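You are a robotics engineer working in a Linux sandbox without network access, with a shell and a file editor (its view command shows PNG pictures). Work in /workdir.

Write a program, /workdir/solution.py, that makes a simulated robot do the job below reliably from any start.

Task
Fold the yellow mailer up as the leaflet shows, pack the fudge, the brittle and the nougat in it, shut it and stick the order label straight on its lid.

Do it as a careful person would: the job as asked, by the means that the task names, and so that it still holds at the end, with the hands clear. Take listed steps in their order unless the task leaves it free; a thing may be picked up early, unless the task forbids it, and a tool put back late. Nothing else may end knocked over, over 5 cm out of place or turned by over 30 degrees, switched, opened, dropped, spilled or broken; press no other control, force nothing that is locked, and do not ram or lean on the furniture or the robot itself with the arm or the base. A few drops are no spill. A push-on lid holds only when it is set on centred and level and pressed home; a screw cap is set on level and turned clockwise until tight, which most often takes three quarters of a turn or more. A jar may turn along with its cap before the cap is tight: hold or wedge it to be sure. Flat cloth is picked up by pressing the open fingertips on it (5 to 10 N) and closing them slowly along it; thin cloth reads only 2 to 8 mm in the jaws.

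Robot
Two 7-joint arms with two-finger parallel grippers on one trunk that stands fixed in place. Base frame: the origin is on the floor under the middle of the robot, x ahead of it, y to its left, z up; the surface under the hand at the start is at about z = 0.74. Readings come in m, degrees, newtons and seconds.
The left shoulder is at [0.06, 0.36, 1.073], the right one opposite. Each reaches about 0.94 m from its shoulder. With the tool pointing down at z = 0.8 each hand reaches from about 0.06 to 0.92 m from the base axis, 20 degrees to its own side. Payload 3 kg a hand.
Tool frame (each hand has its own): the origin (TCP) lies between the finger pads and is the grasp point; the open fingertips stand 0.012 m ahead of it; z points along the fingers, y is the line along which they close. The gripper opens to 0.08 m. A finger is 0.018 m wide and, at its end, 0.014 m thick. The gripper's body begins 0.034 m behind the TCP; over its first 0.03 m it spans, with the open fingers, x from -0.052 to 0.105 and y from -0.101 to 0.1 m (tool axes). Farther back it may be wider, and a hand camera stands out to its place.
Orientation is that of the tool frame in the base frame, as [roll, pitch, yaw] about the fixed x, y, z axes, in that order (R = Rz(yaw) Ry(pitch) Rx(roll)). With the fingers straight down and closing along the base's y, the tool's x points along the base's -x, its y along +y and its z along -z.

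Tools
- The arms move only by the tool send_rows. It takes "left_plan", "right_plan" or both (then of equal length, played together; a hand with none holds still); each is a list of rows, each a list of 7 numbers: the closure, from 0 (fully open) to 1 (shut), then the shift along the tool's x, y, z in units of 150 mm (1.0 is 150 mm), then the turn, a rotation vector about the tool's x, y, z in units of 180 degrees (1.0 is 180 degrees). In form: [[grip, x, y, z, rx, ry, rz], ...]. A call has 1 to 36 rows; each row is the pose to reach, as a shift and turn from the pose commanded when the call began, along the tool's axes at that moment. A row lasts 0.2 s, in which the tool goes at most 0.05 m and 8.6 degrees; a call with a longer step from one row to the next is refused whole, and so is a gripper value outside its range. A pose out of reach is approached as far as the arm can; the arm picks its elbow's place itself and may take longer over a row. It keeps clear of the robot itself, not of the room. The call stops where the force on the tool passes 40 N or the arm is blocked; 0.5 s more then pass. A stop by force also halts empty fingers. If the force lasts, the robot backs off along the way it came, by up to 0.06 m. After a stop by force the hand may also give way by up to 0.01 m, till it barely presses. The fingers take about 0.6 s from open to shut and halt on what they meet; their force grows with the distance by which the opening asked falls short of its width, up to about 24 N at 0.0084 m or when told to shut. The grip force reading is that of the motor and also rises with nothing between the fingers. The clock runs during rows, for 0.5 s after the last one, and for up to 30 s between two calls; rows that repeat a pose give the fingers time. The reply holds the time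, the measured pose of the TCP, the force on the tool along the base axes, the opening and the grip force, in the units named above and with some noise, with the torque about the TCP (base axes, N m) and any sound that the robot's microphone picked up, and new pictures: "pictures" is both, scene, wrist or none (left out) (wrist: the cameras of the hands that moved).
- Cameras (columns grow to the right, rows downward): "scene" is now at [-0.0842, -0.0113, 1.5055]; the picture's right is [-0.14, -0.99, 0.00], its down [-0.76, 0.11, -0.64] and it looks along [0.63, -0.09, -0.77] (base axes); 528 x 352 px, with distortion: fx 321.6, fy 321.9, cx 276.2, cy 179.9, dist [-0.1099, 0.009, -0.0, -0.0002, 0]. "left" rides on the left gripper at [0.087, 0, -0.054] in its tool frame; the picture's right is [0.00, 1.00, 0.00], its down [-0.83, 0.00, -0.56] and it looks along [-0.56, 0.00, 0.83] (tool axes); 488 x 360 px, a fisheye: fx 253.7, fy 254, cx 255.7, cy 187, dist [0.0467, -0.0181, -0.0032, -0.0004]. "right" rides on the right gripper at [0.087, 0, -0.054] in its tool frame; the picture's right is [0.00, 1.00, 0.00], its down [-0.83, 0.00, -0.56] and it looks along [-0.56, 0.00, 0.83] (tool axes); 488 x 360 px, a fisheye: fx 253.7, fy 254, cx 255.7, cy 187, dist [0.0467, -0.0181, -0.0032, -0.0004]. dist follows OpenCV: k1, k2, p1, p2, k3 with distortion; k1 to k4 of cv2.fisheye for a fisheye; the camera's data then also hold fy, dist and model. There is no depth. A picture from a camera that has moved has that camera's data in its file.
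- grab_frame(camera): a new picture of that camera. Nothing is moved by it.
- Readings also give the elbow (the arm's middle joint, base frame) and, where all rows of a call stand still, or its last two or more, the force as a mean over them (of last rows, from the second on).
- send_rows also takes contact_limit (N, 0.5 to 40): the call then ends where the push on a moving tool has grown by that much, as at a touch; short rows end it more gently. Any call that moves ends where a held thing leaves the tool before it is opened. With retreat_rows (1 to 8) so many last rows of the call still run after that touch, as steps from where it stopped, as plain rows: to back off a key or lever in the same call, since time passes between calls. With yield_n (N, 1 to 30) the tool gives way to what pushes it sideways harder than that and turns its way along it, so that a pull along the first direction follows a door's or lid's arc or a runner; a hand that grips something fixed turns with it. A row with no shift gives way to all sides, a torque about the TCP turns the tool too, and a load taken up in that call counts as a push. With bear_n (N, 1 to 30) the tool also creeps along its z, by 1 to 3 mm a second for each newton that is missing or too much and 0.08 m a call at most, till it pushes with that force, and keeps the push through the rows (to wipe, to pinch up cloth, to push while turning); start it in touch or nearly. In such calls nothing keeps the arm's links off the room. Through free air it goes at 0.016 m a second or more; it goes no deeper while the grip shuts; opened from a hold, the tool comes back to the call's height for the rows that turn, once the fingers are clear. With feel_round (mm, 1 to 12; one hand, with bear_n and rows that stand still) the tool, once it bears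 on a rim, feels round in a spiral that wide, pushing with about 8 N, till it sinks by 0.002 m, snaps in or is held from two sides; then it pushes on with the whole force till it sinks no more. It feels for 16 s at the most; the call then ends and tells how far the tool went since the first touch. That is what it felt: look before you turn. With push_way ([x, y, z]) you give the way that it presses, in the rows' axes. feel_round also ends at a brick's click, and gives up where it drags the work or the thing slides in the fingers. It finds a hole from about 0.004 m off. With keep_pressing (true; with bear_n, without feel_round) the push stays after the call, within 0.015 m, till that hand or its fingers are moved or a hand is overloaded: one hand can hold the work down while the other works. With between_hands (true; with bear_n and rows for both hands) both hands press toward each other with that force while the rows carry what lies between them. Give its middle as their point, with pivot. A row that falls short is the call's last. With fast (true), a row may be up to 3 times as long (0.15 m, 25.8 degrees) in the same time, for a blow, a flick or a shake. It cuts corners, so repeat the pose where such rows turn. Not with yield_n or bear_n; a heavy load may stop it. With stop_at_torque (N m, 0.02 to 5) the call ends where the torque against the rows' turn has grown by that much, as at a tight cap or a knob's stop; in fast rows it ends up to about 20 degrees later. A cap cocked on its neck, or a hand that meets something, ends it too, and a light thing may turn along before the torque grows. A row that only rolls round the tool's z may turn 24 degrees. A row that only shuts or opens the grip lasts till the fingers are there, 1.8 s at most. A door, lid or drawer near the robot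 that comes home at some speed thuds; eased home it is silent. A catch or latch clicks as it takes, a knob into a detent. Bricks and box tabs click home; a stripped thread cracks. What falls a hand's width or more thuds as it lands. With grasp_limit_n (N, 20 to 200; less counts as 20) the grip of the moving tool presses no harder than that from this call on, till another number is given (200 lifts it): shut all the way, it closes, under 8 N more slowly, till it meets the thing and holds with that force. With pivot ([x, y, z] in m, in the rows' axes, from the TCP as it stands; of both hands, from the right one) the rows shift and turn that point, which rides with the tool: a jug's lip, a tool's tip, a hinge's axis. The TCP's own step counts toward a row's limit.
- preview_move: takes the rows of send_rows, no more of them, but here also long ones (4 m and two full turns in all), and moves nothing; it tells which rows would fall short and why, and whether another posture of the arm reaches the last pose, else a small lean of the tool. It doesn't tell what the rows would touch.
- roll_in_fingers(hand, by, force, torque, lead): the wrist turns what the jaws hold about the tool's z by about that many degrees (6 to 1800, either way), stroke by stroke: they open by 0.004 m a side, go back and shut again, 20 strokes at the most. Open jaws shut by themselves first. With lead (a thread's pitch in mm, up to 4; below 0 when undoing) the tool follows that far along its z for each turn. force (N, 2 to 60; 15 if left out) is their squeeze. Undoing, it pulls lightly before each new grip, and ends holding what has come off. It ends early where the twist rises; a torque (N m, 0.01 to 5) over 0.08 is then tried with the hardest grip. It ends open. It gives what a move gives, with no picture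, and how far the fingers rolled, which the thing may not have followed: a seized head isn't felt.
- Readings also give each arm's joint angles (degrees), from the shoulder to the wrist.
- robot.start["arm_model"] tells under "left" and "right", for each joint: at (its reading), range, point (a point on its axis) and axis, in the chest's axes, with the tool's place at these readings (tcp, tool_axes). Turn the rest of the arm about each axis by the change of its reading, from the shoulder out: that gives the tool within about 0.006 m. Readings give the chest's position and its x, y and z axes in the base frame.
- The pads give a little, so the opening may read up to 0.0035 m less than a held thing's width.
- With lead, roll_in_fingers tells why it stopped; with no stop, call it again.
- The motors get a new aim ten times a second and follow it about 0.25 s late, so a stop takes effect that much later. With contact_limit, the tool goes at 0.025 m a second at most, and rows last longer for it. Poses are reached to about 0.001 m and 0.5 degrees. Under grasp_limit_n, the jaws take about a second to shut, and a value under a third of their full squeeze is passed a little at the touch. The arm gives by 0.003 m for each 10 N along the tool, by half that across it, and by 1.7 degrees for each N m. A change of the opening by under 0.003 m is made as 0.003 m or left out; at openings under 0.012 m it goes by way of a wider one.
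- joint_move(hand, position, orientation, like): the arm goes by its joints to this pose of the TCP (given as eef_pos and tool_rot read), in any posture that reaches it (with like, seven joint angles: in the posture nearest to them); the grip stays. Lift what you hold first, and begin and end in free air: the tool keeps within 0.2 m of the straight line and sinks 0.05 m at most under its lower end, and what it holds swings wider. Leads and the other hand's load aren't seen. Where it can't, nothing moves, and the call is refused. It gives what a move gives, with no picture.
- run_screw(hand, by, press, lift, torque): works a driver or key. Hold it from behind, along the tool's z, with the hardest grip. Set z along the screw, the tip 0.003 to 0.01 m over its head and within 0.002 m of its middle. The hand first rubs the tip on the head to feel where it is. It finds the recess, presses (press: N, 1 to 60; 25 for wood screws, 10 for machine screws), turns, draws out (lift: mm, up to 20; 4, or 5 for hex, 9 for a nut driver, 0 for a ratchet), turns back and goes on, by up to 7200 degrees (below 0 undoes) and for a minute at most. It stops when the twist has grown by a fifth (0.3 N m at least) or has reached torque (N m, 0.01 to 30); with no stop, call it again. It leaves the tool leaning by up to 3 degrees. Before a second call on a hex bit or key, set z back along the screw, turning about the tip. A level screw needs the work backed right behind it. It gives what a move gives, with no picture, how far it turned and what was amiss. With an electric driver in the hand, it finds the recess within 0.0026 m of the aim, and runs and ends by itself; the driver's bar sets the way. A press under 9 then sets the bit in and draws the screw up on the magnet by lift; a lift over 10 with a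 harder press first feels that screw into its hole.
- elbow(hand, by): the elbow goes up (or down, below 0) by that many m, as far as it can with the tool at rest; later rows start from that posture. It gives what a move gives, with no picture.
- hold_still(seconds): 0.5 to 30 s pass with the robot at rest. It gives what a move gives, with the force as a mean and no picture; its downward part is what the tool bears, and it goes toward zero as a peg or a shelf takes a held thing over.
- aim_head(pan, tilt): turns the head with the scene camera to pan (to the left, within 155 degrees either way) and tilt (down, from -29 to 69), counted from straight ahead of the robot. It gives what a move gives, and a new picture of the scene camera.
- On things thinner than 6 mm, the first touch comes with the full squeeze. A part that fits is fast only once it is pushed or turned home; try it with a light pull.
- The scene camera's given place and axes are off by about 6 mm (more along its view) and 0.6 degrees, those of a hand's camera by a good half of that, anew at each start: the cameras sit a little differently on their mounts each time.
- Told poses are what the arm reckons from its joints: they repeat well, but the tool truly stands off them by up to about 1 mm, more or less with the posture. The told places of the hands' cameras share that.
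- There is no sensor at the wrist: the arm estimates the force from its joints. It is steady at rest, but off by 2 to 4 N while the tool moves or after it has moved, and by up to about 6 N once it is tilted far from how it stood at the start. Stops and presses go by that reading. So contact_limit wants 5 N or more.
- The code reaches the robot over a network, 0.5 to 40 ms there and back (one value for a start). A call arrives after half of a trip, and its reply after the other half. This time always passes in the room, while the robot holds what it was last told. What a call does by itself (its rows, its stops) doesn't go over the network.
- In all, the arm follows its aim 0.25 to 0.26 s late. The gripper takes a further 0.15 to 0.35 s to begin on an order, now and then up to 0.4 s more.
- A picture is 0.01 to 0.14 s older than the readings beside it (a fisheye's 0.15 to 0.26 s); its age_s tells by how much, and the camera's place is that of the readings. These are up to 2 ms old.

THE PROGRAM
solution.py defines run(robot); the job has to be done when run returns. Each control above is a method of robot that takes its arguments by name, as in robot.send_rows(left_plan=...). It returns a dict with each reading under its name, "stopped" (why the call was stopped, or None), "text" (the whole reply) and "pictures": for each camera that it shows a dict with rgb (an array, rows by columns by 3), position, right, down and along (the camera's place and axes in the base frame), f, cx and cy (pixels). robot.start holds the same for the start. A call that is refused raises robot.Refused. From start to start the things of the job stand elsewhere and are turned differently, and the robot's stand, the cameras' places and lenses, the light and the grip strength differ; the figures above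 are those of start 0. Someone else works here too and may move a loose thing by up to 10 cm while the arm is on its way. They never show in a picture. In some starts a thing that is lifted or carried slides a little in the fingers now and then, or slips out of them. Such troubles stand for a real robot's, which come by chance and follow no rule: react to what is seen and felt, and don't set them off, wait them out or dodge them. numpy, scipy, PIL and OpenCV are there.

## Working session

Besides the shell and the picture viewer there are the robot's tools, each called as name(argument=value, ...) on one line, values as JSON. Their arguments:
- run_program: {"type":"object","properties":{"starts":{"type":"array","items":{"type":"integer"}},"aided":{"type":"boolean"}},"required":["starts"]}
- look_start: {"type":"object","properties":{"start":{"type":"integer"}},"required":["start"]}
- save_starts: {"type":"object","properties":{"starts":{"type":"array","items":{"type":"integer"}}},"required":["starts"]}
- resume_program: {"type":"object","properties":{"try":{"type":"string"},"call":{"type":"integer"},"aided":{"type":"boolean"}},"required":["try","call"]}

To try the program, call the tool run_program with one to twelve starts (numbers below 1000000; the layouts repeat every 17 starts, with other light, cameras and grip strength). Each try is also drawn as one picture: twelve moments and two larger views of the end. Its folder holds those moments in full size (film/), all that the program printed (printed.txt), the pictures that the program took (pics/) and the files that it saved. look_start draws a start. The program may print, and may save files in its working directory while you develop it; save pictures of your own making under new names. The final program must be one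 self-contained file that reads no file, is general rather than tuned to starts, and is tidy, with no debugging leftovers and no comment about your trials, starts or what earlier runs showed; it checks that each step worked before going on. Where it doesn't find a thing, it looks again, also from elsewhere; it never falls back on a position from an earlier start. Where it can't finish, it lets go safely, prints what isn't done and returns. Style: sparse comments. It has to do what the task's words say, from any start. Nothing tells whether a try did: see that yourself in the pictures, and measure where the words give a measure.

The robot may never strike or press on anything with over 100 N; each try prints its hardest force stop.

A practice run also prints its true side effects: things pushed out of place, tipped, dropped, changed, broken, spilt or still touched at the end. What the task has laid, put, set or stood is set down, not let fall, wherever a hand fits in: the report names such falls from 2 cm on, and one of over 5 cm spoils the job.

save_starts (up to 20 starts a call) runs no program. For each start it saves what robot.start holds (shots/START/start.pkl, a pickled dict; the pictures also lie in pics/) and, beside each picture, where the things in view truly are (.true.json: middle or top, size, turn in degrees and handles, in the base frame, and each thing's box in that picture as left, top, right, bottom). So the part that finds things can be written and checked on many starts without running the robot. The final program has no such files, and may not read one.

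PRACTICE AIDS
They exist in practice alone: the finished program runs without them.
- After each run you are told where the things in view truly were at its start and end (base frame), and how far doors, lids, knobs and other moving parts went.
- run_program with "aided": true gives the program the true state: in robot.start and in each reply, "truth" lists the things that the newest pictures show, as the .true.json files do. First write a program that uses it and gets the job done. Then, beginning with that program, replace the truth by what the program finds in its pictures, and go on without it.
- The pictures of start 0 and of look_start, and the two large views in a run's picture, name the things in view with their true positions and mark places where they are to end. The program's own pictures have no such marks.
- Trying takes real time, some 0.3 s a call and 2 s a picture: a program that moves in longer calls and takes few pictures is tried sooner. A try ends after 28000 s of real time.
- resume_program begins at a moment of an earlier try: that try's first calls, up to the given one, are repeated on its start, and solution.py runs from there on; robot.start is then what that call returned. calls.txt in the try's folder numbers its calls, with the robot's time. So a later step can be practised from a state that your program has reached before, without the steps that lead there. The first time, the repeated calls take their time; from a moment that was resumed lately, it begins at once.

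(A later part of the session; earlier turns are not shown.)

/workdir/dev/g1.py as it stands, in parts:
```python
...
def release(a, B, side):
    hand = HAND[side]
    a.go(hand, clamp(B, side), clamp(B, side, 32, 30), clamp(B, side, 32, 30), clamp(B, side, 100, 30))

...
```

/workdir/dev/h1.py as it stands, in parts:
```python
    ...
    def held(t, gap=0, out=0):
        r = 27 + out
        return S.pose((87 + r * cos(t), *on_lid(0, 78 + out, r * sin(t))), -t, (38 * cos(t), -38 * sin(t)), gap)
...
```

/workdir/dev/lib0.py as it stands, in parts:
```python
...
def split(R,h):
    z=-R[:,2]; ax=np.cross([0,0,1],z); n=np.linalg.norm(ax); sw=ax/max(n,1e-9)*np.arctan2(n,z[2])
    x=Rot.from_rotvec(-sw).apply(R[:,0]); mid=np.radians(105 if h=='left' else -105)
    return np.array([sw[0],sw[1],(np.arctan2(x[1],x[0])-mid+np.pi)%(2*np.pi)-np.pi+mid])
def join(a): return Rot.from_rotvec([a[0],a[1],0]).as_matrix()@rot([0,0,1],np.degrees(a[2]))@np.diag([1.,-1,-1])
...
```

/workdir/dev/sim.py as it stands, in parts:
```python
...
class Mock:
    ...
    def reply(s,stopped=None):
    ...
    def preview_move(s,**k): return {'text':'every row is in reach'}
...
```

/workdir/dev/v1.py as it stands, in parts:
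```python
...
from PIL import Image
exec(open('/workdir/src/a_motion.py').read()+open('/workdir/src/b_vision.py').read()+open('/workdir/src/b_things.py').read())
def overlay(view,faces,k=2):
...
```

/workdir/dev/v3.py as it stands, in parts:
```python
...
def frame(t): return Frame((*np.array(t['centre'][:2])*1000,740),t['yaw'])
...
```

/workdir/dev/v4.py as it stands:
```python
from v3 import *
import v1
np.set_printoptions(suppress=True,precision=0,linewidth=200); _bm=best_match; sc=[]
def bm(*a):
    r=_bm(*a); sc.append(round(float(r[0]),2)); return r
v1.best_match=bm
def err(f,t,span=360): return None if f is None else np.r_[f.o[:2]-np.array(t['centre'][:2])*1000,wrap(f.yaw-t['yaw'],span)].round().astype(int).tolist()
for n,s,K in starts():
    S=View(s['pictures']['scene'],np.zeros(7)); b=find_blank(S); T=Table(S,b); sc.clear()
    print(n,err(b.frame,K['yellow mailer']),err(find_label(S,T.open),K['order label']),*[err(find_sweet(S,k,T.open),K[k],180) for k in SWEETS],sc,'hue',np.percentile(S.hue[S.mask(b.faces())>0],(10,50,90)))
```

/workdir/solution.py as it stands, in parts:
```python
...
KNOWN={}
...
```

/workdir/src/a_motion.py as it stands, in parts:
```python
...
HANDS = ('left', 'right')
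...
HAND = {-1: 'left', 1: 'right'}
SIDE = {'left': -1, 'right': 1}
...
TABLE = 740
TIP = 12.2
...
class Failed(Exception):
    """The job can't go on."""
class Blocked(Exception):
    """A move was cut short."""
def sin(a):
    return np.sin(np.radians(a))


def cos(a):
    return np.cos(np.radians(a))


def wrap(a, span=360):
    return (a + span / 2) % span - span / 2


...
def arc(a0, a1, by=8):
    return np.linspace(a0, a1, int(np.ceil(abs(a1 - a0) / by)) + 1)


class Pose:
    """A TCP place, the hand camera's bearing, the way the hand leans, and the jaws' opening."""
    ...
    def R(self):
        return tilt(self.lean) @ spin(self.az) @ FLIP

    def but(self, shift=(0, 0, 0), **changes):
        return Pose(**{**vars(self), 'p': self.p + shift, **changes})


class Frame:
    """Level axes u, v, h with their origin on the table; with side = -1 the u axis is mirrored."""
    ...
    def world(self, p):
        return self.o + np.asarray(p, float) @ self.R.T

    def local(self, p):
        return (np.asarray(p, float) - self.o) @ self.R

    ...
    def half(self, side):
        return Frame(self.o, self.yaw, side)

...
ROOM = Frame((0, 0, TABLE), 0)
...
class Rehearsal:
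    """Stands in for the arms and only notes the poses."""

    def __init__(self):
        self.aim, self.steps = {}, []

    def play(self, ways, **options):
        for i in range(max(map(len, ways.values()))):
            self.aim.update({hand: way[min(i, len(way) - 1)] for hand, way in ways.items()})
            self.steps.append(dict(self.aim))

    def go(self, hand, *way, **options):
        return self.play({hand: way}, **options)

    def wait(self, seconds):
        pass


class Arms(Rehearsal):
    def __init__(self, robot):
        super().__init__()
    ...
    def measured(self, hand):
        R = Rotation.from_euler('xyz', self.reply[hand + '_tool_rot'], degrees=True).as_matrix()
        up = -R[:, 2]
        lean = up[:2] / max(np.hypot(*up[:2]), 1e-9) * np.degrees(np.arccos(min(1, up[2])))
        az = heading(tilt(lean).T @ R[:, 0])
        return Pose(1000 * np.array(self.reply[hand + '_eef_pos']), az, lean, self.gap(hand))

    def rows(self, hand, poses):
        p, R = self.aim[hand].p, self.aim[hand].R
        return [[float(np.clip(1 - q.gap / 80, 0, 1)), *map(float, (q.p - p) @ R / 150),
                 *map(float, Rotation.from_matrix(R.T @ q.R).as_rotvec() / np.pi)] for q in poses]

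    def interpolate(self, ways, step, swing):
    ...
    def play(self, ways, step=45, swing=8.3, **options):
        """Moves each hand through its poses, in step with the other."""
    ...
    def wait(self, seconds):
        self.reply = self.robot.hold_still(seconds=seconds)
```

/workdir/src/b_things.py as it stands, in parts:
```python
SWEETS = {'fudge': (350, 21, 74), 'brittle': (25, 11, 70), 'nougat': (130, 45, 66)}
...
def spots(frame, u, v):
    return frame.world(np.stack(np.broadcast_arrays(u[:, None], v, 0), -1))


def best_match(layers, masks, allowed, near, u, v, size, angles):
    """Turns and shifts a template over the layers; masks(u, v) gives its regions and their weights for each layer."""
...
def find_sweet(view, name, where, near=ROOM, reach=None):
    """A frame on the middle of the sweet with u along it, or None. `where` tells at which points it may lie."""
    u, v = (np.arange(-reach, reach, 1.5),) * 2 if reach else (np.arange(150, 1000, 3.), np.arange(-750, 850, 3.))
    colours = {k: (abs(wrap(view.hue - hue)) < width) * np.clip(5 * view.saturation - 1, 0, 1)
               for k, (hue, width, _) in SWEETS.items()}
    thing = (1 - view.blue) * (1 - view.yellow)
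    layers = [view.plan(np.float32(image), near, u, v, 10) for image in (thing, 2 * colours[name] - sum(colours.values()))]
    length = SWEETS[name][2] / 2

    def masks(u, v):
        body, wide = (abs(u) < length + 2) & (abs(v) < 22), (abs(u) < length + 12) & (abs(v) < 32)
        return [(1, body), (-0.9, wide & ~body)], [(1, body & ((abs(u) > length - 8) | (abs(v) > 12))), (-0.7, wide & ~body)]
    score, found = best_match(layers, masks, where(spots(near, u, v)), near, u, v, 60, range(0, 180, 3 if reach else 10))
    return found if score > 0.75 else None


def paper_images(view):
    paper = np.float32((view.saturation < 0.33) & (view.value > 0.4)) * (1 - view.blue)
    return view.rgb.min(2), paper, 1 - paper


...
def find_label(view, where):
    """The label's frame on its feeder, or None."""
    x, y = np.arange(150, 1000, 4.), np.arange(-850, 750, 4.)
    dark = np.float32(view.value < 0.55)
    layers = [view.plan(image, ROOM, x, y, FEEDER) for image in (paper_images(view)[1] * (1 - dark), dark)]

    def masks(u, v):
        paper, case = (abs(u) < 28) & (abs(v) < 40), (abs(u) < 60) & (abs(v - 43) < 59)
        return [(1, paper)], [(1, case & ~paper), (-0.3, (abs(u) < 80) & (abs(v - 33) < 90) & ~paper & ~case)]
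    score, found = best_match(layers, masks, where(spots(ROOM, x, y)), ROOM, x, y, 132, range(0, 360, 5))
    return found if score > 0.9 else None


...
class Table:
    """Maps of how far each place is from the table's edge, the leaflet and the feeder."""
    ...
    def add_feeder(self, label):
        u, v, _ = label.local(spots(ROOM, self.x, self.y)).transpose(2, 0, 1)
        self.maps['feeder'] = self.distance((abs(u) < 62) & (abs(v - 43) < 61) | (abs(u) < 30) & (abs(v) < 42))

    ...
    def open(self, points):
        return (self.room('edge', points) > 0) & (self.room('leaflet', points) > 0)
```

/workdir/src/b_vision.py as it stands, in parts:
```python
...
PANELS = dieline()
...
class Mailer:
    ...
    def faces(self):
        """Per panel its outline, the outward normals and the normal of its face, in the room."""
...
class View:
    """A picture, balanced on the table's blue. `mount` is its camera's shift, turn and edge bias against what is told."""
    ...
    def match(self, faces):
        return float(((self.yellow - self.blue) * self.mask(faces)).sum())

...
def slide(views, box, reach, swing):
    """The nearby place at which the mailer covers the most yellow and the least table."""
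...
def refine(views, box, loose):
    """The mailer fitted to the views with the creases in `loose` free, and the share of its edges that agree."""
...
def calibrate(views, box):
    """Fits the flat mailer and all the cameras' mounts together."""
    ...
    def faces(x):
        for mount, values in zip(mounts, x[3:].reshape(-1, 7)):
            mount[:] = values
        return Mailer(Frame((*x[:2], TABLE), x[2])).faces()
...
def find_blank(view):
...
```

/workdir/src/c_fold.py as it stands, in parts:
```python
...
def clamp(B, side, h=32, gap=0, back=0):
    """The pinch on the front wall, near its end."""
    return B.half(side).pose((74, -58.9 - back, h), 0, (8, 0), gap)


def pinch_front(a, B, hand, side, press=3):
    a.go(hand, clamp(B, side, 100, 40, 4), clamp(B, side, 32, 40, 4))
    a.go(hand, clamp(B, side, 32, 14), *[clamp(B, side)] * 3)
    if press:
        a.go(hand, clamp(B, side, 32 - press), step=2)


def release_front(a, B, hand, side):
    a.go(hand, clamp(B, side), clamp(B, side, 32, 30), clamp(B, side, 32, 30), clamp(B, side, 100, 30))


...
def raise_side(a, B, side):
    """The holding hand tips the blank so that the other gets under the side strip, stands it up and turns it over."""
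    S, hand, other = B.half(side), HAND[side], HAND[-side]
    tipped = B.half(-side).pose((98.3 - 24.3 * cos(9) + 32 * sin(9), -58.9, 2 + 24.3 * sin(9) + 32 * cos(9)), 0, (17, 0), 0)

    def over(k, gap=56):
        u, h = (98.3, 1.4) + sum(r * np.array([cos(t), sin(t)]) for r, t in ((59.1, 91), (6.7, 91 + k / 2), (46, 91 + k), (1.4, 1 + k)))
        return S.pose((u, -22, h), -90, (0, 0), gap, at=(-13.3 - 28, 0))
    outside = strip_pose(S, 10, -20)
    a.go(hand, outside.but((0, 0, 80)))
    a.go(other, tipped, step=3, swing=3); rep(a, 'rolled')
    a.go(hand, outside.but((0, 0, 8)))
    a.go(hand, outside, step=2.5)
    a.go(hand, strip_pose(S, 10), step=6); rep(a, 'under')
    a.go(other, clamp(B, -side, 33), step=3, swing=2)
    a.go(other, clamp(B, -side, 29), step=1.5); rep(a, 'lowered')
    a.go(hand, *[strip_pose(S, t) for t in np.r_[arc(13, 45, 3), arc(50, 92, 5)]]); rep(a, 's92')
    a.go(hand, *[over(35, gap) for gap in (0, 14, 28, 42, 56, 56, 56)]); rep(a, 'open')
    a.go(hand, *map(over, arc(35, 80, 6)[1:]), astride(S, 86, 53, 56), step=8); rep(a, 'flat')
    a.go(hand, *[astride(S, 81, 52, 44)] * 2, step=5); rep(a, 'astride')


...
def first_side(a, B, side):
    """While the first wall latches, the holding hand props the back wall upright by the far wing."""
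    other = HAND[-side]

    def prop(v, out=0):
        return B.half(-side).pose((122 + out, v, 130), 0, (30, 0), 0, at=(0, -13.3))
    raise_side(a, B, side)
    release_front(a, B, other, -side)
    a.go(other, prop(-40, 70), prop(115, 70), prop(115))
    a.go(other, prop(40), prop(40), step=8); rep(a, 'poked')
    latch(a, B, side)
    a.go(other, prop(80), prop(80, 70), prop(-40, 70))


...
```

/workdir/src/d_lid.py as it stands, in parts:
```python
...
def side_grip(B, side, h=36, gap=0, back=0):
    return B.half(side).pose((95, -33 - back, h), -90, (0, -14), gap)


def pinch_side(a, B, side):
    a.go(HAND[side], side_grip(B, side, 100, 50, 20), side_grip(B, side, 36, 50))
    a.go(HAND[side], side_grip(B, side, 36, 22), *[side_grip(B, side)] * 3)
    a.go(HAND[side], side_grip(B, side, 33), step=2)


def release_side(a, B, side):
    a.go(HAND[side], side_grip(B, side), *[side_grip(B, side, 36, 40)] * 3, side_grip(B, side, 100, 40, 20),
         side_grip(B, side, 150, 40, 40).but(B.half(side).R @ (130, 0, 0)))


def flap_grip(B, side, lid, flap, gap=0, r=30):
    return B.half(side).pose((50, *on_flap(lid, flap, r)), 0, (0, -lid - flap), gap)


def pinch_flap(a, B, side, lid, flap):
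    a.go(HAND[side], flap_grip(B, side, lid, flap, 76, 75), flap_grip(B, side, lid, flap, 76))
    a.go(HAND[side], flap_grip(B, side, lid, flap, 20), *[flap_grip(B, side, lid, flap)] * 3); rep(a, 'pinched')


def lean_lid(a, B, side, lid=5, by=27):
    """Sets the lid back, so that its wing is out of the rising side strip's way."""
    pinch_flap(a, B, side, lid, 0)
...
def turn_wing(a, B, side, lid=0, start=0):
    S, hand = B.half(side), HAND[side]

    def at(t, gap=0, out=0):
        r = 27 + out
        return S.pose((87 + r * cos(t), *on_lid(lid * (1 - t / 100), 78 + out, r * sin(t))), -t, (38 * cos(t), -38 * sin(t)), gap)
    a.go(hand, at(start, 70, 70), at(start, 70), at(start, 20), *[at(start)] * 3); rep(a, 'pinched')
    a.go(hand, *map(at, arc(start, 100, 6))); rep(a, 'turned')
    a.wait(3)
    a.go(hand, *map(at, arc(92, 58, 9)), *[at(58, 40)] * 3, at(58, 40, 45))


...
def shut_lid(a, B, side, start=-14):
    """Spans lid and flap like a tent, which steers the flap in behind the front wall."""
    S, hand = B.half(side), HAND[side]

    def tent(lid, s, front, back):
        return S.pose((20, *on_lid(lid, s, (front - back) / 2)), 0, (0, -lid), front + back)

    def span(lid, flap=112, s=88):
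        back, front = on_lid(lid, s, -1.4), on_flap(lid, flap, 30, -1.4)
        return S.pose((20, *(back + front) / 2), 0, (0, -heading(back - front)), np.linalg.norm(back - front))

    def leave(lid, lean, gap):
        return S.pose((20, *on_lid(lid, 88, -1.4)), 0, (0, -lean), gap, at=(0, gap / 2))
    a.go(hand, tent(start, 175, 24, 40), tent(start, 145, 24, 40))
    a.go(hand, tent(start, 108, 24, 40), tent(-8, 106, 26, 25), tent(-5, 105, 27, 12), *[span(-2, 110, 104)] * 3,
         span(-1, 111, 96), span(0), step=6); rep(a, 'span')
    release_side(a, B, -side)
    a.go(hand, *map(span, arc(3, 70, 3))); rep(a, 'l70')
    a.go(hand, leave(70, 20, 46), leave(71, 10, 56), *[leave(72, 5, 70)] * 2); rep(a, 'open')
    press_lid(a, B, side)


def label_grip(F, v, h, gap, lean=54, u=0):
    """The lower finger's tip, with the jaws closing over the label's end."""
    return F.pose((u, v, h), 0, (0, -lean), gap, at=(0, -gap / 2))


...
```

```bash
cd /workdir; python - <<'E'
s=open('src/a_motion.py').read()
s=s.replace('''    def wait(self, seconds):
        pass
''','''    def wait(self, seconds):
        pass

    def holds(self, hand, low, high):
        pass
''').replace('''    def __init__(self):
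        self.aim, self.steps = {}, []
''','''    def __init__(self, aim=()):
        self.aim, self.steps = dict(aim), []
''')
s+='''
    def holds(self, hand, low, high):
        if self.gap(hand) > high:
            self.wait(1)
        if not low <= self.gap(hand) <= high:
            raise Blocked('missed the grip')
'''
open('src/a_motion.py','w').write(s)
s=open('src/c_fold.py').read()
s=s.replace('''*[clamp(B, side)] * 3)
    if press:''','''*[clamp(B, side)] * 3)
    a.holds(hand, 1.2, 5)
    if press:''')
s=s.replace('''def release_front(a, B, hand, side):
    a.go(hand, clamp(B, side), clamp(B, side, 32, 30), clamp(B, side, 32, 30), clamp(B, side, 100, 30))
''','''def release(a, hand):
    eased = a.aim[hand].but((0, 0, 3))
    a.go(hand, eased, *[eased.but(gap=36)] * 3, eased.but((*-0.7 * eased.lean * -1, 66), gap=36))
'''.replace("-0.7 * eased.lean * -1","eased.lean"))
s=s.replace('''    tipped = B.half(-side).pose((98.3 - 24.3 * cos(9) + 32 * sin(9), -58.9, 2 + 24.3 * sin(9) + 32 * cos(9)), 0, (17, 0), 0)
''','''    held = a.aim[other]
    tipped = held.but(S.R @ (-7.2, 0, 7.9), lean=S.R[:2, :2] @ (-17, 0))
''').replace('''    a.go(other, clamp(B, -side, 33), step=3, swing=2)
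    a.go(other, clamp(B, -side, 29), step=1.5)''','''    a.go(other, held.but((0, 0, 4)), step=3, swing=2)
    a.go(other, held, step=1.5)''').replace("release_front(a, B, other, -side)","release(a, other)")
open('src/c_fold.py','w').write(s)
s=open('src/d_lid.py').read()
a=s.index("def release_side"); b=s.index("def flap_grip"); s=s[:a]+s[b:]
s=s.replace("    a.go(HAND[side], side_grip(B, side, 33), step=2)","    a.holds(HAND[side], 6, 14)\n    a.go(HAND[side], side_grip(B, side, 33), step=2)")
s=s.replace("* 3); rep(a, 'pinched')\n\n\ndef lean","* 3); rep(a, 'pinched')\n    a.holds(HAND[side], 1.2, 5)\n\n\ndef lean")
s=s.replace("*[at(start)] * 3); rep(a, 'pinched')\n","*[at(start)] * 3); rep(a, 'pinched')\n    a.holds(hand, 1.2, 5)\n")
s=s.replace("    release_side(a, B, -side)\n","    release(a, HAND[-side])\n    a.go(HAND[-side], side_grip(B, -side, 150, 40, 40).but(S.R @ (-130, 0, 0)))\n")
s+='''

def sweet_grip(F, az, h, gap):
    return Pose(F.o + (0, 0, TIP + h), az, gap=gap)


def pick(a, F, hand, az, width):
    gap = min(width + 22, 80)
    a.go(hand, sweet_grip(F, az, 100, gap), sweet_grip(F, az, 26, gap))
    a.go(hand, sweet_grip(F, az, 7, gap), step=5, contact_limit=10)
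    a.go(hand, *[sweet_grip(F, az, 7, width - 10)] * 4); rep(a, 'gripped')
    a.holds(hand, width - 6, width + 3)
    a.go(hand, sweet_grip(F, az, 30, width - 10), step=12)


def set_down(a, F, hand, az, width):
    a.go(hand, sweet_grip(F, az, 16, width - 10))
    a.go(hand, sweet_grip(F, az, 7.5, width - 10), step=3)
    a.go(hand, *[sweet_grip(F, az, 7.5, min(width + 18, 80))] * 4, sweet_grip(F, az, 60, None))


def put_in(a, B, hand, u, via=None):
    """Lowers a sweet into its place in the mailer: beside a wall, or with u = 0 between the other two."""
    lean, h = -6 * np.sign(u), 21.5 if u == 0 else 13

    def at(h, gap, shift=0):
        return B.pose((u + shift, -2, h), -90, (lean, 0), gap)
    a.go(hand, at(78, 30), at(35, 30))
    a.holds(hand, 34, 43)
    a.go(hand, at(h, 30), step=4); rep(a, 'in')
    a.go(hand, *[at(h, 47, -3 * np.sign(u))] * 4, at(100, 47, -3 * np.sign(u)))
'''.replace(", via=None","")
open('src/d_lid.py','w').write(s)
s=open('src/b_things.py').read()
s=s.replace("    score, found = best_match(layers, masks, where(spots(near, u, v)), near, u, v, 60,","    coloured = ndimage.uniform_filter(layers[1], int(76 / (u[1] - u[0]))) > 0.03\n    score, found = best_match(layers, masks, coloured & where(spots(near, u, v)), near, u, v, 60,")
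s=s.replace("for image in (paper_images(view)[1] * (1 - dark), dark)]","for image in (paper_images(view)[1] * (1 - dark), dark, view.blue)]")
s=s.replace("        return [(1, paper)], [(1, case & ~paper), (-0.3, (abs(u) < 80) & (abs(v - 33) < 90) & ~paper & ~case)]\n","        around = (abs(u) < 80) & (abs(v - 33) < 90) & ~paper & ~case\n        return [(1, paper)], [(1, case & ~paper), (-0.2, around)], [(0.4, around)]\n").replace("score > 0.9 else","score > 1.5 else")
open('src/b_things.py','w').write(s)
E
cat > src/f_job.py <<'E'


HIGH = TABLE + 260
ASIDE = {hand: Pose((400, -480 * SIDE[hand], 1030), 180, gap=80) for hand in HANDS}
WALLS = {'front': 90, 'back': 90}
BOX = {name: 90 for name in list(PANELS)[1:] if name not in ('lid', 'flap', ('wing', 1), ('wing', -1))}


def span(name, low, high):
    return [{name: t} for t in arc(low, high, 7)]


def apart(A, B):
    return np.linalg.norm(A.o - B.o) + 2.5 * abs(wrap(A.yaw - B.yaw))


class Cell:
    """The arms and cameras, and what they have found out about the table."""

    def __init__(self, robot):
        self.robot, self.arms = robot, Arms(robot)
        self.mounts = {camera: np.zeros(7) for camera in ('scene', *HANDS)}
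        self.box = self.table = self.label = self.holder = None
        self.sweets = {}

    def views(self, *cameras):
        self.arms.wait(0.5)
        return [View(self.robot.grab_frame(camera=camera)['pictures'][camera], self.mounts[camera]) for camera in cameras]

    def station(self, hand):
        x, y, _ = self.box.frame.o if self.box else (500, 0, 0)
        return Pose((np.clip(x, 430, 590), y - 175 * SIDE[hand], HIGH), -90 * SIDE[hand], gap=80)

    def travel(self, targets, direct=False):
        """Takes hands up over everything, turns them where they have room, and brings them down on their targets."""
        a, ways = self.arms, {}
        for hand, target in targets.items():
            now = a.aim[hand]
            if np.linalg.norm(a.measured(hand).p - now.p) > 2:
                now = a.aim[hand] = a.measured(hand).but(gap=now.gap)
            if np.linalg.norm(now.p - target.p) < 40 and np.trace(now.R.T @ target.R) > 2.9:
                ways[hand] = [now] * 3 + [target]
                continue
            turn_at = target if direct or abs(wrap(target.az - now.az)) < 30 else self.station(hand)
            ways[hand] = [Pose((*p[:2], max(p[2], HIGH)), az, gap=gap) for p, az, gap in (
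                (now.p, now.az, now.gap), (turn_at.p, target.az, target.gap), (target.p, target.az, target.gap))] + [target]
        for leg, options in ((slice(0, 1), {}), (slice(1, 3), dict(step=90, swing=20, fast=True)), (slice(3, 4), {})):
            moving = {hand: way[leg] for hand, way in ways.items()
                      if any(np.linalg.norm(q.p - a.aim[hand].p) + abs(wrap(q.az - a.aim[hand].az)) > 0.1 for q in way[leg])}
            if moving:
                a.play(moving, **options)

    def withdraw(self):
        """Lets go of whatever the fingers hold and draws both hands back along their own axes."""
        a, self.holder = self.arms, None
        for hand in HANDS:
            for _ in range(3):
                try:
                    pose = a.aim[hand]
                    if pose.p[2] < HIGH - 10:
                        pose = pose.but((0, 0, 3), gap=np.clip(a.gap(hand) + 10, 22, 80))
                        a.go(hand, *[pose] * 4, pose.but(-50 * pose.R[:, 2]), pose.but((0, 0, 60) - 70 * pose.R[:, 2]), step=12)
                    break
                except Blocked:
                    continue

    def let_go(self):
        if self.holder:
            hand, self.holder = self.holder, None
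            release(self.arms, hand)

    def watch(self, *guesses):
        self.travel({hand: self.station(hand) for hand in HANDS if hand != self.holder})
        self.look(*guesses)

    def look(self, *guesses, cameras=('scene', *HANDS)):
        """Finds the mailer anew. Each guess lists the states that some of its creases may be in."""
        views = self.views(*cameras)
        box, share = track(views, self.box, guesses)
        box, share = seen(self, views, guesses, box, share)
        if share < 0.5:
            raise Blocked('the mailer is not in sight')
        self.box = box

    def perform(self, gesture, *arguments):
        """Brings the hands to where a gesture begins, makes sure that the mailer is still there, and plays it."""
        for _ in range(4):
            B, rehearsal = self.box.frame, Rehearsal({self.holder: self.arms.aim[self.holder]} if self.holder else {})
            gesture(rehearsal, B, *arguments)
            firsts = {hand: next(step[hand] for step in rehearsal.steps if hand in step) for hand in rehearsal.aim if hand != self.holder}
            self.travel({**{hand: self.station(hand) for hand in HANDS if hand != self.holder and self.arms.aim[hand].p[2] < HIGH - 5}, **firsts})
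            if not self.holder:
                self.look(cameras=('scene', *firsts))
            if apart(B, self.box.frame) > 40:
                raise Blocked('the mailer has been moved')
            if apart(B, self.box.frame) < 10:
                rep(self.arms, '== ' + gesture.__name__ + str(arguments))
                return gesture(self.arms, self.box.frame, *arguments)
        raise Blocked('the mailer does not lie still')

    def survey(self):
        """Finds the flat mailer, calibrates the cameras on it and maps the table."""
        for pan in (None, 0, 20, -20):
            self.travel(ASIDE, direct=True)
            if pan is not None:
                self.robot.aim_head(pan=pan, tilt=52)
            scene, = views = self.views('scene')
            self.box = find_blank(scene)
            if not self.box:
                continue
            x, y, _ = self.box.frame.world((0, 48, 0))
            for dx, dy, z, az, lean in ((-100, 150, 980, 170, 0), (0, 140, 1010, 0, -25), (0, 150, 960, 90, 0)):
                self.arms.play({hand: [Pose((np.clip(x, 480, 560) + dx, y - dy * SIDE[hand], z), -az * SIDE[hand], (lean, 0))]
                                for hand in HANDS}, step=90, swing=20, fast=True)
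                views += self.views(*HANDS)
            self.box, share = calibrate(views, self.box)
            self.table = Table(scene, self.box)
            self.label = find_label(scene, self.table.open)
            surveyed(self, views, share)
            if share > 0.85 and self.label:
                self.table.add_feeder(self.label)
                self.note_sweets([scene])
                return
        raise Failed('the mailer and the label feeder were not both found')

    def outside(self, points):
        u, v, _ = np.moveaxis(self.box.frame.local(points), -1, 0)
        return self.table.open(points) & ((abs(u) > 100) | (abs(v) > 62))

    def note_sweets(self, views, names=SWEETS):
        for name in names:
            for view in views:
                found = find_sweet(view, name, self.outside)
                if found:
                    self.sweets[name] = found
                    break
E
cat >> src/b_vision.py <<'E'


def track(views, box, guesses):
    """Follows the mailer from its last known state, with a wider search if it is not found close by."""
    loose = {**dict.fromkeys(box.folds, 2), **{name: 15 for guess in guesses for name in guess[0]}}
    best = box, -1

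    def choose(box):
        for guess in guesses:
            box = max((box.but(folds=folds) for folds in guess), key=lambda b: sum(view.match(b.faces()) for view in views))
        return box
    box = choose(box)
    for reach, swing in ((0, 0), (30, 6), (135, 42)):
        found = refine(views, choose(slide(views, box, reach, swing)) if reach else box, loose)
        best = max(best, found, key=lambda pair: pair[1])
        if best[1] > 0.8:
            break
    return best
E
cat > dev/dbg.py <<'E'

import pickle, time, traceback
LOG=[]; KNOWN={}; DATA=[]; T0=time.time(); TRUST=True
def log(*a):
    LOG.append(' '.join(str(x) for x in a)); open('log.txt','w').write('\n'.join(LOG)+'\n')
def short(n): return ''.join(w[0] for w in n[14:].split())
KEY={'front':'fw','back':'bw','lid':'l','flap':'tf'}
for s_,n_ in ((1,'r'),(-1,'l')): KEY.update({(k_,s_):n_+v_ for k_,v_ in (('front ear','fe'),('back ear','be'),('wing','lw'),('outer','ow'),('top','wt'),('inner','iw'))})
def note(r):
    for t in r.get('truth') or []: KNOWN[t['name']]=t
def angs(r): return {short(t['name']):t['now'] for t in r.get('truth') or [] if 'now' in t}
def frame_of(t): return Frame((t['centre'][0]*1000,t['centre'][1]*1000,740),t['yaw'])
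def fmt(v): return '['+','.join('%.0f'%x if abs(x)>=9.5 else '%.1f'%x for x in v)+']'
def rep(a,tag):
    if not isinstance(a,Arms): return
    r=a.reply; note(r); t=KNOWN.get('yellow mailer'); s=''; F=frame_of(t) if t else ROOM
    for h in HANDS:
        p=F.local(a.measured(h).p)
        if p[2]<240: s+=f" {h[0].upper()}{fmt(p)} F{fmt(np.array(r[h+'_contact_force'])@F.R)} g{a.gap(h):.1f}"
    extra=[l[:200] for l in r['text'].split('\n') if 'as far as' in l or 'heard' in l]
    log(tag,r['time_s'],' '.join(f'{k}={v:.0f}' for k,v in angs(r).items() if abs(v)>2.4 and abs(v-90)>2.4),f"<{F.o[0]:.0f},{F.o[1]:.0f} y{F.yaw:.0f} t{t['tilt']}>" if t else '',s,*extra)
class Spy:
    def __init__(s,robot): s.r=robot; s.start=robot.start; s.Refused=robot.Refused; s.fresh={}; s.n=0; note(robot.start)
    def __getattr__(s,name):
        def call(**k):
            r=getattr(s.r,name)(**k); note(r); s.n+=1
            if name!='grab_frame': s.fresh={}
            s.fresh.update(angs(r)); return r
        return call
def keep(c,kind,views,**more):
    DATA.append(dict(kind=kind,views=[(v.picture,v.mount.copy()) for v in views],known=dict(KNOWN),fresh=dict(c.robot.fresh),t=c.arms.reply['time_s'],**more))
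    pickle.dump(DATA[-1],open('look%03d.pkl'%len(DATA),'wb'))
def miss(f,name,span=360):
    return fmt([*frame_of(KNOWN[name]).local(f.o)[:2],wrap(f.yaw-KNOWN[name]['yaw'],span)]) if f and name in KNOWN else (f and fmt([*f.o[:2],f.yaw]))
def seen(c,views,guesses,box,share):
    keep(c,'look',views,guesses=guesses,prior=(c.box.frame.o,c.box.frame.yaw,c.box.folds)); A=c.robot.fresh
    names={n for g in guesses for n in g[0]}|{n for n in KEY if abs(A.get(KEY[n],box.folds[n])-box.folds[n])>5}
    log(f'look#{len(DATA)} call {c.robot.n} t={c.arms.reply["time_s"]} rt={time.time()-T0:.0f} share={share:.2f}',miss(box.frame,'yellow mailer'),*[f"{KEY[n]}={box.folds[n]:.0f}/{A.get(KEY[n],np.nan):.0f}" for n in KEY if n in names])
    if TRUST or not A: return box,share
    F=frame_of(KNOWN['yellow mailer'])
    return box.but(F if apart(F,box.frame)>6 else None,{n:A[KEY[n]] for n in KEY if abs(A.get(KEY[n],box.folds[n])-box.folds[n])>5}),1
def surveyed(c,views,share):
    keep(c,'survey',views); log('survey',c.arms.reply['time_s'],round(share,2),miss(c.box.frame,'yellow mailer'),miss(c.label,'order label'))
E
cat > dev/x7.py <<'E'
def preview(a,hand,*way):
    path=a.interpolate({hand:way},60,20)[hand]
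    t=a.robot.preview_move(**{hand+'_plan':a.rows(hand,path[:36])})['text']; return f'{len(path)} '+t[:260].replace('\n',' ')
def run(robot):
    c=Cell(Spy(robot)); a=c.arms
    try:
        c.survey(); log([miss(c.sweets.get(n),n,180) for n in SWEETS])
        pickle.dump(dict(maps=c.table.maps,box=(c.box.frame.o,c.box.frame.yaw),label=(c.label.o,c.label.yaw),sweets={k:(f.o,f.yaw) for k,f in c.sweets.items()}),open('cell.pkl','wb'))
        F=c.label; c.travel({'right':F.pose((0,-20,130),-90,gap=80)}); c.views('right')
        for lean in (54,45,35):
            log(lean,preview(a,'right',F.pose((0,-79,200),0,gap=30),label_grip(F,-79,140,30,lean),label_grip(F,-69,66,30,lean),label_grip(F,-37,66,30,lean)))
    except Exception: log(traceback.format_exc())
E
cat > mk <<'E'
#!/bin/bash
cd /workdir; cat src/[a-z]_*.py dev/dbg.py "$@" > solution.py; python -m py_compile solution.py
E
chmod +x mk; ./mk dev/x7.py; cd dev; python v4.py | cut -c1-110 | awk '{print}' | grep -c None
```

```text
0
```

run_program(starts=[1,3,5,6,8,10,12,13,14,15,16], aided=true)

```text
start 1: the program crashed; ended at 0 s after 0 calls; force stops 0; side effects: none; picture: runs/053_start1/film.png
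truly, at the start (base frame, m): yellow mailer middle [0.448, 0.045, 0.741], turned -98.0 degrees; fudge middle [0.524, 0.357, 0.748], turned -118.0 degrees; yellow mailer inside top [0.452, 0.044, 0.743], turned -98.0 degrees; brittle middle [0.658, 0.246, 0.748], turned -119.0 degrees; nougat middle [0.367, 0.327, 0.748], turned 128.0 degrees; order label middle [0.411, -0.335, 0.815], turned -90.0 degrees; yellow mailer left inner wall middle [0.474, 0.236, 0.741], turned to 0.0 degrees (shut 90.0, open 0.0); yellow mailer left wall top middle [0.47, 0.204, 0.741], turned to 0.0 degrees (shut 90.0, open 0.0); yellow mailer left outer wall middle [0.466, 0.172, 0.741], turned to -0.0 degrees (shut 90.0, open 0.0); yellow mailer left back ear middle [0.551, 0.153, 0.741], turned to 0.0 degrees (shut 90.0, open 0.0); yellow mailer right lid wing middle [0.609, -0.087, 0.741], turned to 0.0 degrees (shut 90.0, open 0.0); yellow mailer right back ear middle [0.519, -0.087, 0.741], turned to 0.0 degrees (shut 90.0, open 0.0); yellow mailer left front ear middle [0.378, 0.176, 0.741], turned to -0.0 degrees (shut 90.0, open 0.0); yellow mailer lid middle [0.622, 0.021, 0.741], turned to -0.0 degrees (shut 90.0, open 0.0); yellow mailer left lid wing middle [0.638, 0.129, 0.741], turned to 0.0 degrees (shut 90.0, open 0.0); yellow mailer tuck flap middle [0.705, 0.01, 0.741], turned to -0.0 degrees (shut 90.0, open 0.0)
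truly, at the end (base frame, m): yellow mailer middle [0.448, 0.045, 0.741], turned -98.0 degrees; fudge middle [0.524, 0.357, 0.748], turned -118.0 degrees; yellow mailer inside top [0.452, 0.044, 0.743], turned -98.0 degrees; brittle middle [0.658, 0.246, 0.748], turned -119.0 degrees; nougat middle [0.367, 0.327, 0.748], turned 128.0 degrees; order label middle [0.411, -0.335, 0.815], turned -90.0 degrees; yellow mailer left inner wall middle [0.474, 0.236, 0.741], turned to 0.0 degrees (shut 90.0, open 0.0); yellow mailer left wall top middle [0.47, 0.204, 0.741], turned to 0.0 degrees (shut 90.0, open 0.0); yellow mailer left outer wall middle [0.466, 0.172, 0.741], turned to -0.0 degrees (shut 90.0, open 0.0); yellow mailer left back ear middle [0.551, 0.153, 0.741], turned to 0.0 degrees (shut 90.0, open 0.0); yellow mailer right lid wing middle [0.609, -0.087, 0.741], turned to 0.0 degrees (shut 90.0, open 0.0); yellow mailer right back ear middle [0.519, -0.087, 0.741], turned to 0.0 degrees (shut 90.0, open 0.0); yellow mailer left front ear middle [0.378, 0.176, 0.741], turned to -0.0 degrees (shut 90.0, open 0.0); yellow mailer lid middle [0.622, 0.021, 0.741], turned to -0.0 degrees (shut 90.0, open 0.0); yellow mailer left lid wing middle [0.638, 0.129, 0.741], turned to 0.0 degrees (shut 90.0, open 0.0); yellow mailer tuck flap middle [0.705, 0.01, 0.741], turned to -0.0 degrees (shut 90.0, open 0.0)
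truly, parts that move: yellow mailer left inner wall turns from 90 (shut) to 0 (open) degrees: 0 at the start, 0 to 0 on the way, 0 at the end; yellow mailer left wall top turns from 90 (shut) to 0 (open) degrees: 0 at the start, 0 to 0 on the way, 0 at the end; yellow mailer left outer wall turns from 90 (shut) to 0 (open) degrees: -0 at the start, -0 to -0 on the way, -0 at the end; yellow mailer left back ear turns from 90 (shut) to 0 (open) degrees: 0 at the start, 0 to 0 on the way, 0 at the end; yellow mailer right lid wing turns from 90 (shut) to 0 (open) degrees: 0 at the start, 0 to 0 on the way, 0 at the end; yellow mailer right back ear turns from 90 (shut) to 0 (open) degrees: 0 at the start, 0 to 0 on the way, 0 at the end; yellow mailer left front ear turns from 90 (shut) to 0 (open) degrees: -0 at the start, -0 to -0 on the way, -0 at the end; yellow mailer lid turns from 90 (shut) to 0 (open) degrees: -0 at the start, -0 to -0 on the way, -0 at the end
Traceback (most recent call last):
  File "solution.py", line 199, in <module>
    LABEL = rim(rectangle(-28, 28, -40, 40), 3)
            ^^^
NameError: name 'rim' is not defined

start 3: the program crashed; ended at 0 s after 0 calls; force stops 0; side effects: none; picture: runs/053_start3/film.png
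truly, at the start (base frame, m): yellow mailer middle [0.605, 0.025, 0.741], turned -128.0 degrees; fudge middle [0.521, 0.269, 0.748], turned 133.0 degrees; yellow mailer inside top [0.608, 0.023, 0.743], turned -128.0 degrees; brittle middle [0.753, 0.376, 0.748], turned 63.0 degrees; nougat middle [0.67, 0.332, 0.748], turned 104.0 degrees; order label middle [0.496, -0.343, 0.815], turned -89.0 degrees; yellow mailer left front ear middle [0.61, 0.174, 0.741], turned to -0.0 degrees (shut 90.0, open 0.0); yellow mailer left inner wall middle [0.723, 0.178, 0.741], turned to 0.0 degrees (shut 90.0, open 0.0); yellow mailer left wall top middle [0.703, 0.153, 0.741], turned to 0.0 degrees (shut 90.0, open 0.0); label feeder middle [0.539, -0.343, 0.777], turned -89.0 degrees; yellow mailer left outer wall middle [0.683, 0.127, 0.741], turned to -0.0 degrees (shut 90.0, open 0.0); yellow mailer right back ear middle [0.6, -0.124, 0.741], turned to 0.0 degrees (shut 90.0, open 0.0); yellow mailer right lid wing middle [0.679, -0.169, 0.741], turned to 0.0 degrees (shut 90.0, open 0.0); yellow mailer right inner wall middle [0.487, -0.128, 0.741], turned to 0.0 degrees (shut 90.0, open 0.0); yellow mailer right wall top middle [0.507, -0.102, 0.741], turned to 0.0 degrees (shut 90.0, open 0.0); yellow mailer right outer wall middle [0.527, -0.076, 0.741], turned to -0.0 degrees (shut 90.0, open 0.0)
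truly, at the end (base frame, m): yellow mailer middle [0.605, 0.025, 0.741], turned -128.0 degrees; fudge middle [0.521, 0.269, 0.748], turned 133.0 degrees; yellow mailer inside top [0.608, 0.023, 0.743], turned -128.0 degrees; brittle middle [0.753, 0.376, 0.748], turned 63.0 degrees; nougat middle [0.67, 0.332, 0.748], turned 104.0 degrees; order label middle [0.496, -0.343, 0.815], turned -89.0 degrees; yellow mailer left front ear middle [0.61, 0.174, 0.741], turned to -0.0 degrees (shut 90.0, open 0.0); yellow mailer left inner wall middle [0.723, 0.178, 0.741], turned to 0.0 degrees (shut 90.0, open 0.0); yellow mailer left wall top middle [0.703, 0.153, 0.741], turned to 0.0 degrees (shut 90.0, open 0.0); label feeder middle [0.539, -0.343, 0.777], turned -89.0 degrees; yellow mailer left outer wall middle [0.683, 0.127, 0.741], turned to -0.0 degrees (shut 90.0, open 0.0); yellow mailer right back ear middle [0.6, -0.124, 0.741], turned to 0.0 degrees (shut 90.0, open 0.0); yellow mailer right lid wing middle [0.679, -0.169, 0.741], turned to 0.0 degrees (shut 90.0, open 0.0); yellow mailer right inner wall middle [0.487, -0.128, 0.741], turned to 0.0 degrees (shut 90.0, open 0.0); yellow mailer right wall top middle [0.507, -0.102, 0.741], turned to 0.0 degrees (shut 90.0, open 0.0); yellow mailer right outer wall middle [0.527, -0.076, 0.741], turned to -0.0 degrees (shut 90.0, open 0.0)
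truly, parts that move: yellow mailer left front ear turns from 90 (shut) to 0 (open) degrees: -0 at the start, -0 to -0 on the way, -0 at the end; yellow mailer left inner wall turns from 90 (shut) to 0 (open) degrees: 0 at the start, 0 to 0 on the way, 0 at the end; yellow mailer left wall top turns from 90 (shut) to 0 (open) degrees: 0 at the start, 0 to 0 on the way, 0 at the end; yellow mailer left outer wall turns from 90 (shut) to 0 (open) degrees: -0 at the start, -0 to -0 on the way, -0 at the end; yellow mailer right back ear turns from 90 (shut) to 0 (open) degrees: 0 at the start, 0 to 0 on the way, 0 at the end; yellow mailer right lid wing turns from 90 (shut) to 0 (open) degrees: 0 at the start, 0 to 0 on the way, 0 at the end; yellow mailer right inner wall turns from 90 (shut) to 0 (open) degrees: 0 at the start, 0 to 0 on the way, 0 at the end; yellow mailer right wall top turns from 90 (shut) to 0 (open) degrees: 0 at the start, 0 to 0 on the way, 0 at the end
Traceback (most recent call last):
  File "solution.py", line 199, in <module>
    LABEL = rim(rectangle(-28, 28, -40, 40), 3)
            ^^^
NameError: name 'rim' is not defined

start 5: the program crashed; ended at 0 s after 0 calls; force stops 0; side effects: none; picture: runs/053_start5/film.png
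truly, at the start (base frame, m): yellow mailer middle [0.553, -0.051, 0.741], turned -121.0 degrees; fudge middle [0.465, 0.278, 0.748], turned 129.0 degrees; yellow mailer inside top [0.556, -0.053, 0.743], turned -121.0 degrees; brittle middle [0.669, 0.245, 0.748], turned 178.0 degrees; nougat middle [0.722, 0.14, 0.748], turned -38.0 degrees; order label middle [0.581, -0.374, 0.815], turned -67.0 degrees; label feeder middle [0.621, -0.357, 0.777], turned -67.0 degrees; yellow mailer right lid wing middle [0.647, -0.236, 0.741], turned to 0.0 degrees (shut 90.0, open 0.0); yellow mailer right back ear middle [0.564, -0.2, 0.741], turned to 0.0 degrees (shut 90.0, open 0.0); yellow mailer left front ear middle [0.541, 0.098, 0.741], turned to -0.0 degrees (shut 90.0, open 0.0); yellow mailer right wall top middle [0.469, -0.189, 0.741], turned to 0.0 degrees (shut 90.0, open 0.0); yellow mailer right inner wall middle [0.452, -0.216, 0.741], turned to 0.0 degrees (shut 90.0, open 0.0); yellow mailer right outer wall middle [0.486, -0.161, 0.741], turned to -0.0 degrees (shut 90.0, open 0.0); yellow mailer lid middle [0.703, -0.142, 0.741], turned to -0.0 degrees (shut 90.0, open 0.0); yellow mailer back wall middle [0.629, -0.097, 0.741], turned to -0.0 degrees (shut 90.0, open 0.0); yellow mailer left inner wall middle [0.653, 0.114, 0.741], turned to 0.0 degrees (shut 90.0, open 0.0)
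truly, at the end (base frame, m): yellow mailer middle [0.553, -0.051, 0.741], turned -121.0 degrees; fudge middle [0.465, 0.278, 0.748], turned 129.0 degrees; yellow mailer inside top [0.556, -0.053, 0.743], turned -121.0 degrees; brittle middle [0.669, 0.245, 0.748], turned 178.0 degrees; nougat middle [0.722, 0.14, 0.748], turned -38.0 degrees; order label middle [0.581, -0.374, 0.815], turned -67.0 degrees; label feeder middle [0.621, -0.357, 0.777], turned -67.0 degrees; yellow mailer right lid wing middle [0.647, -0.236, 0.741], turned to 0.0 degrees (shut 90.0, open 0.0); yellow mailer right back ear middle [0.564, -0.2, 0.741], turned to 0.0 degrees (shut 90.0, open 0.0); yellow mailer left front ear middle [0.541, 0.098, 0.741], turned to -0.0 degrees (shut 90.0, open 0.0); yellow mailer right wall top middle [0.469, -0.189, 0.741], turned to 0.0 degrees (shut 90.0, open 0.0); yellow mailer right inner wall middle [0.452, -0.216, 0.741], turned to 0.0 degrees (shut 90.0, open 0.0); yellow mailer right outer wall middle [0.486, -0.161, 0.741], turned to -0.0 degrees (shut 90.0, open 0.0); yellow mailer lid middle [0.703, -0.142, 0.741], turned to -0.0 degrees (shut 90.0, open 0.0); yellow mailer back wall middle [0.629, -0.097, 0.741], turned to -0.0 degrees (shut 90.0, open 0.0); yellow mailer left inner wall middle [0.653, 0.114, 0.741], turned to 0.0 degrees (shut 90.0, open 0.0)
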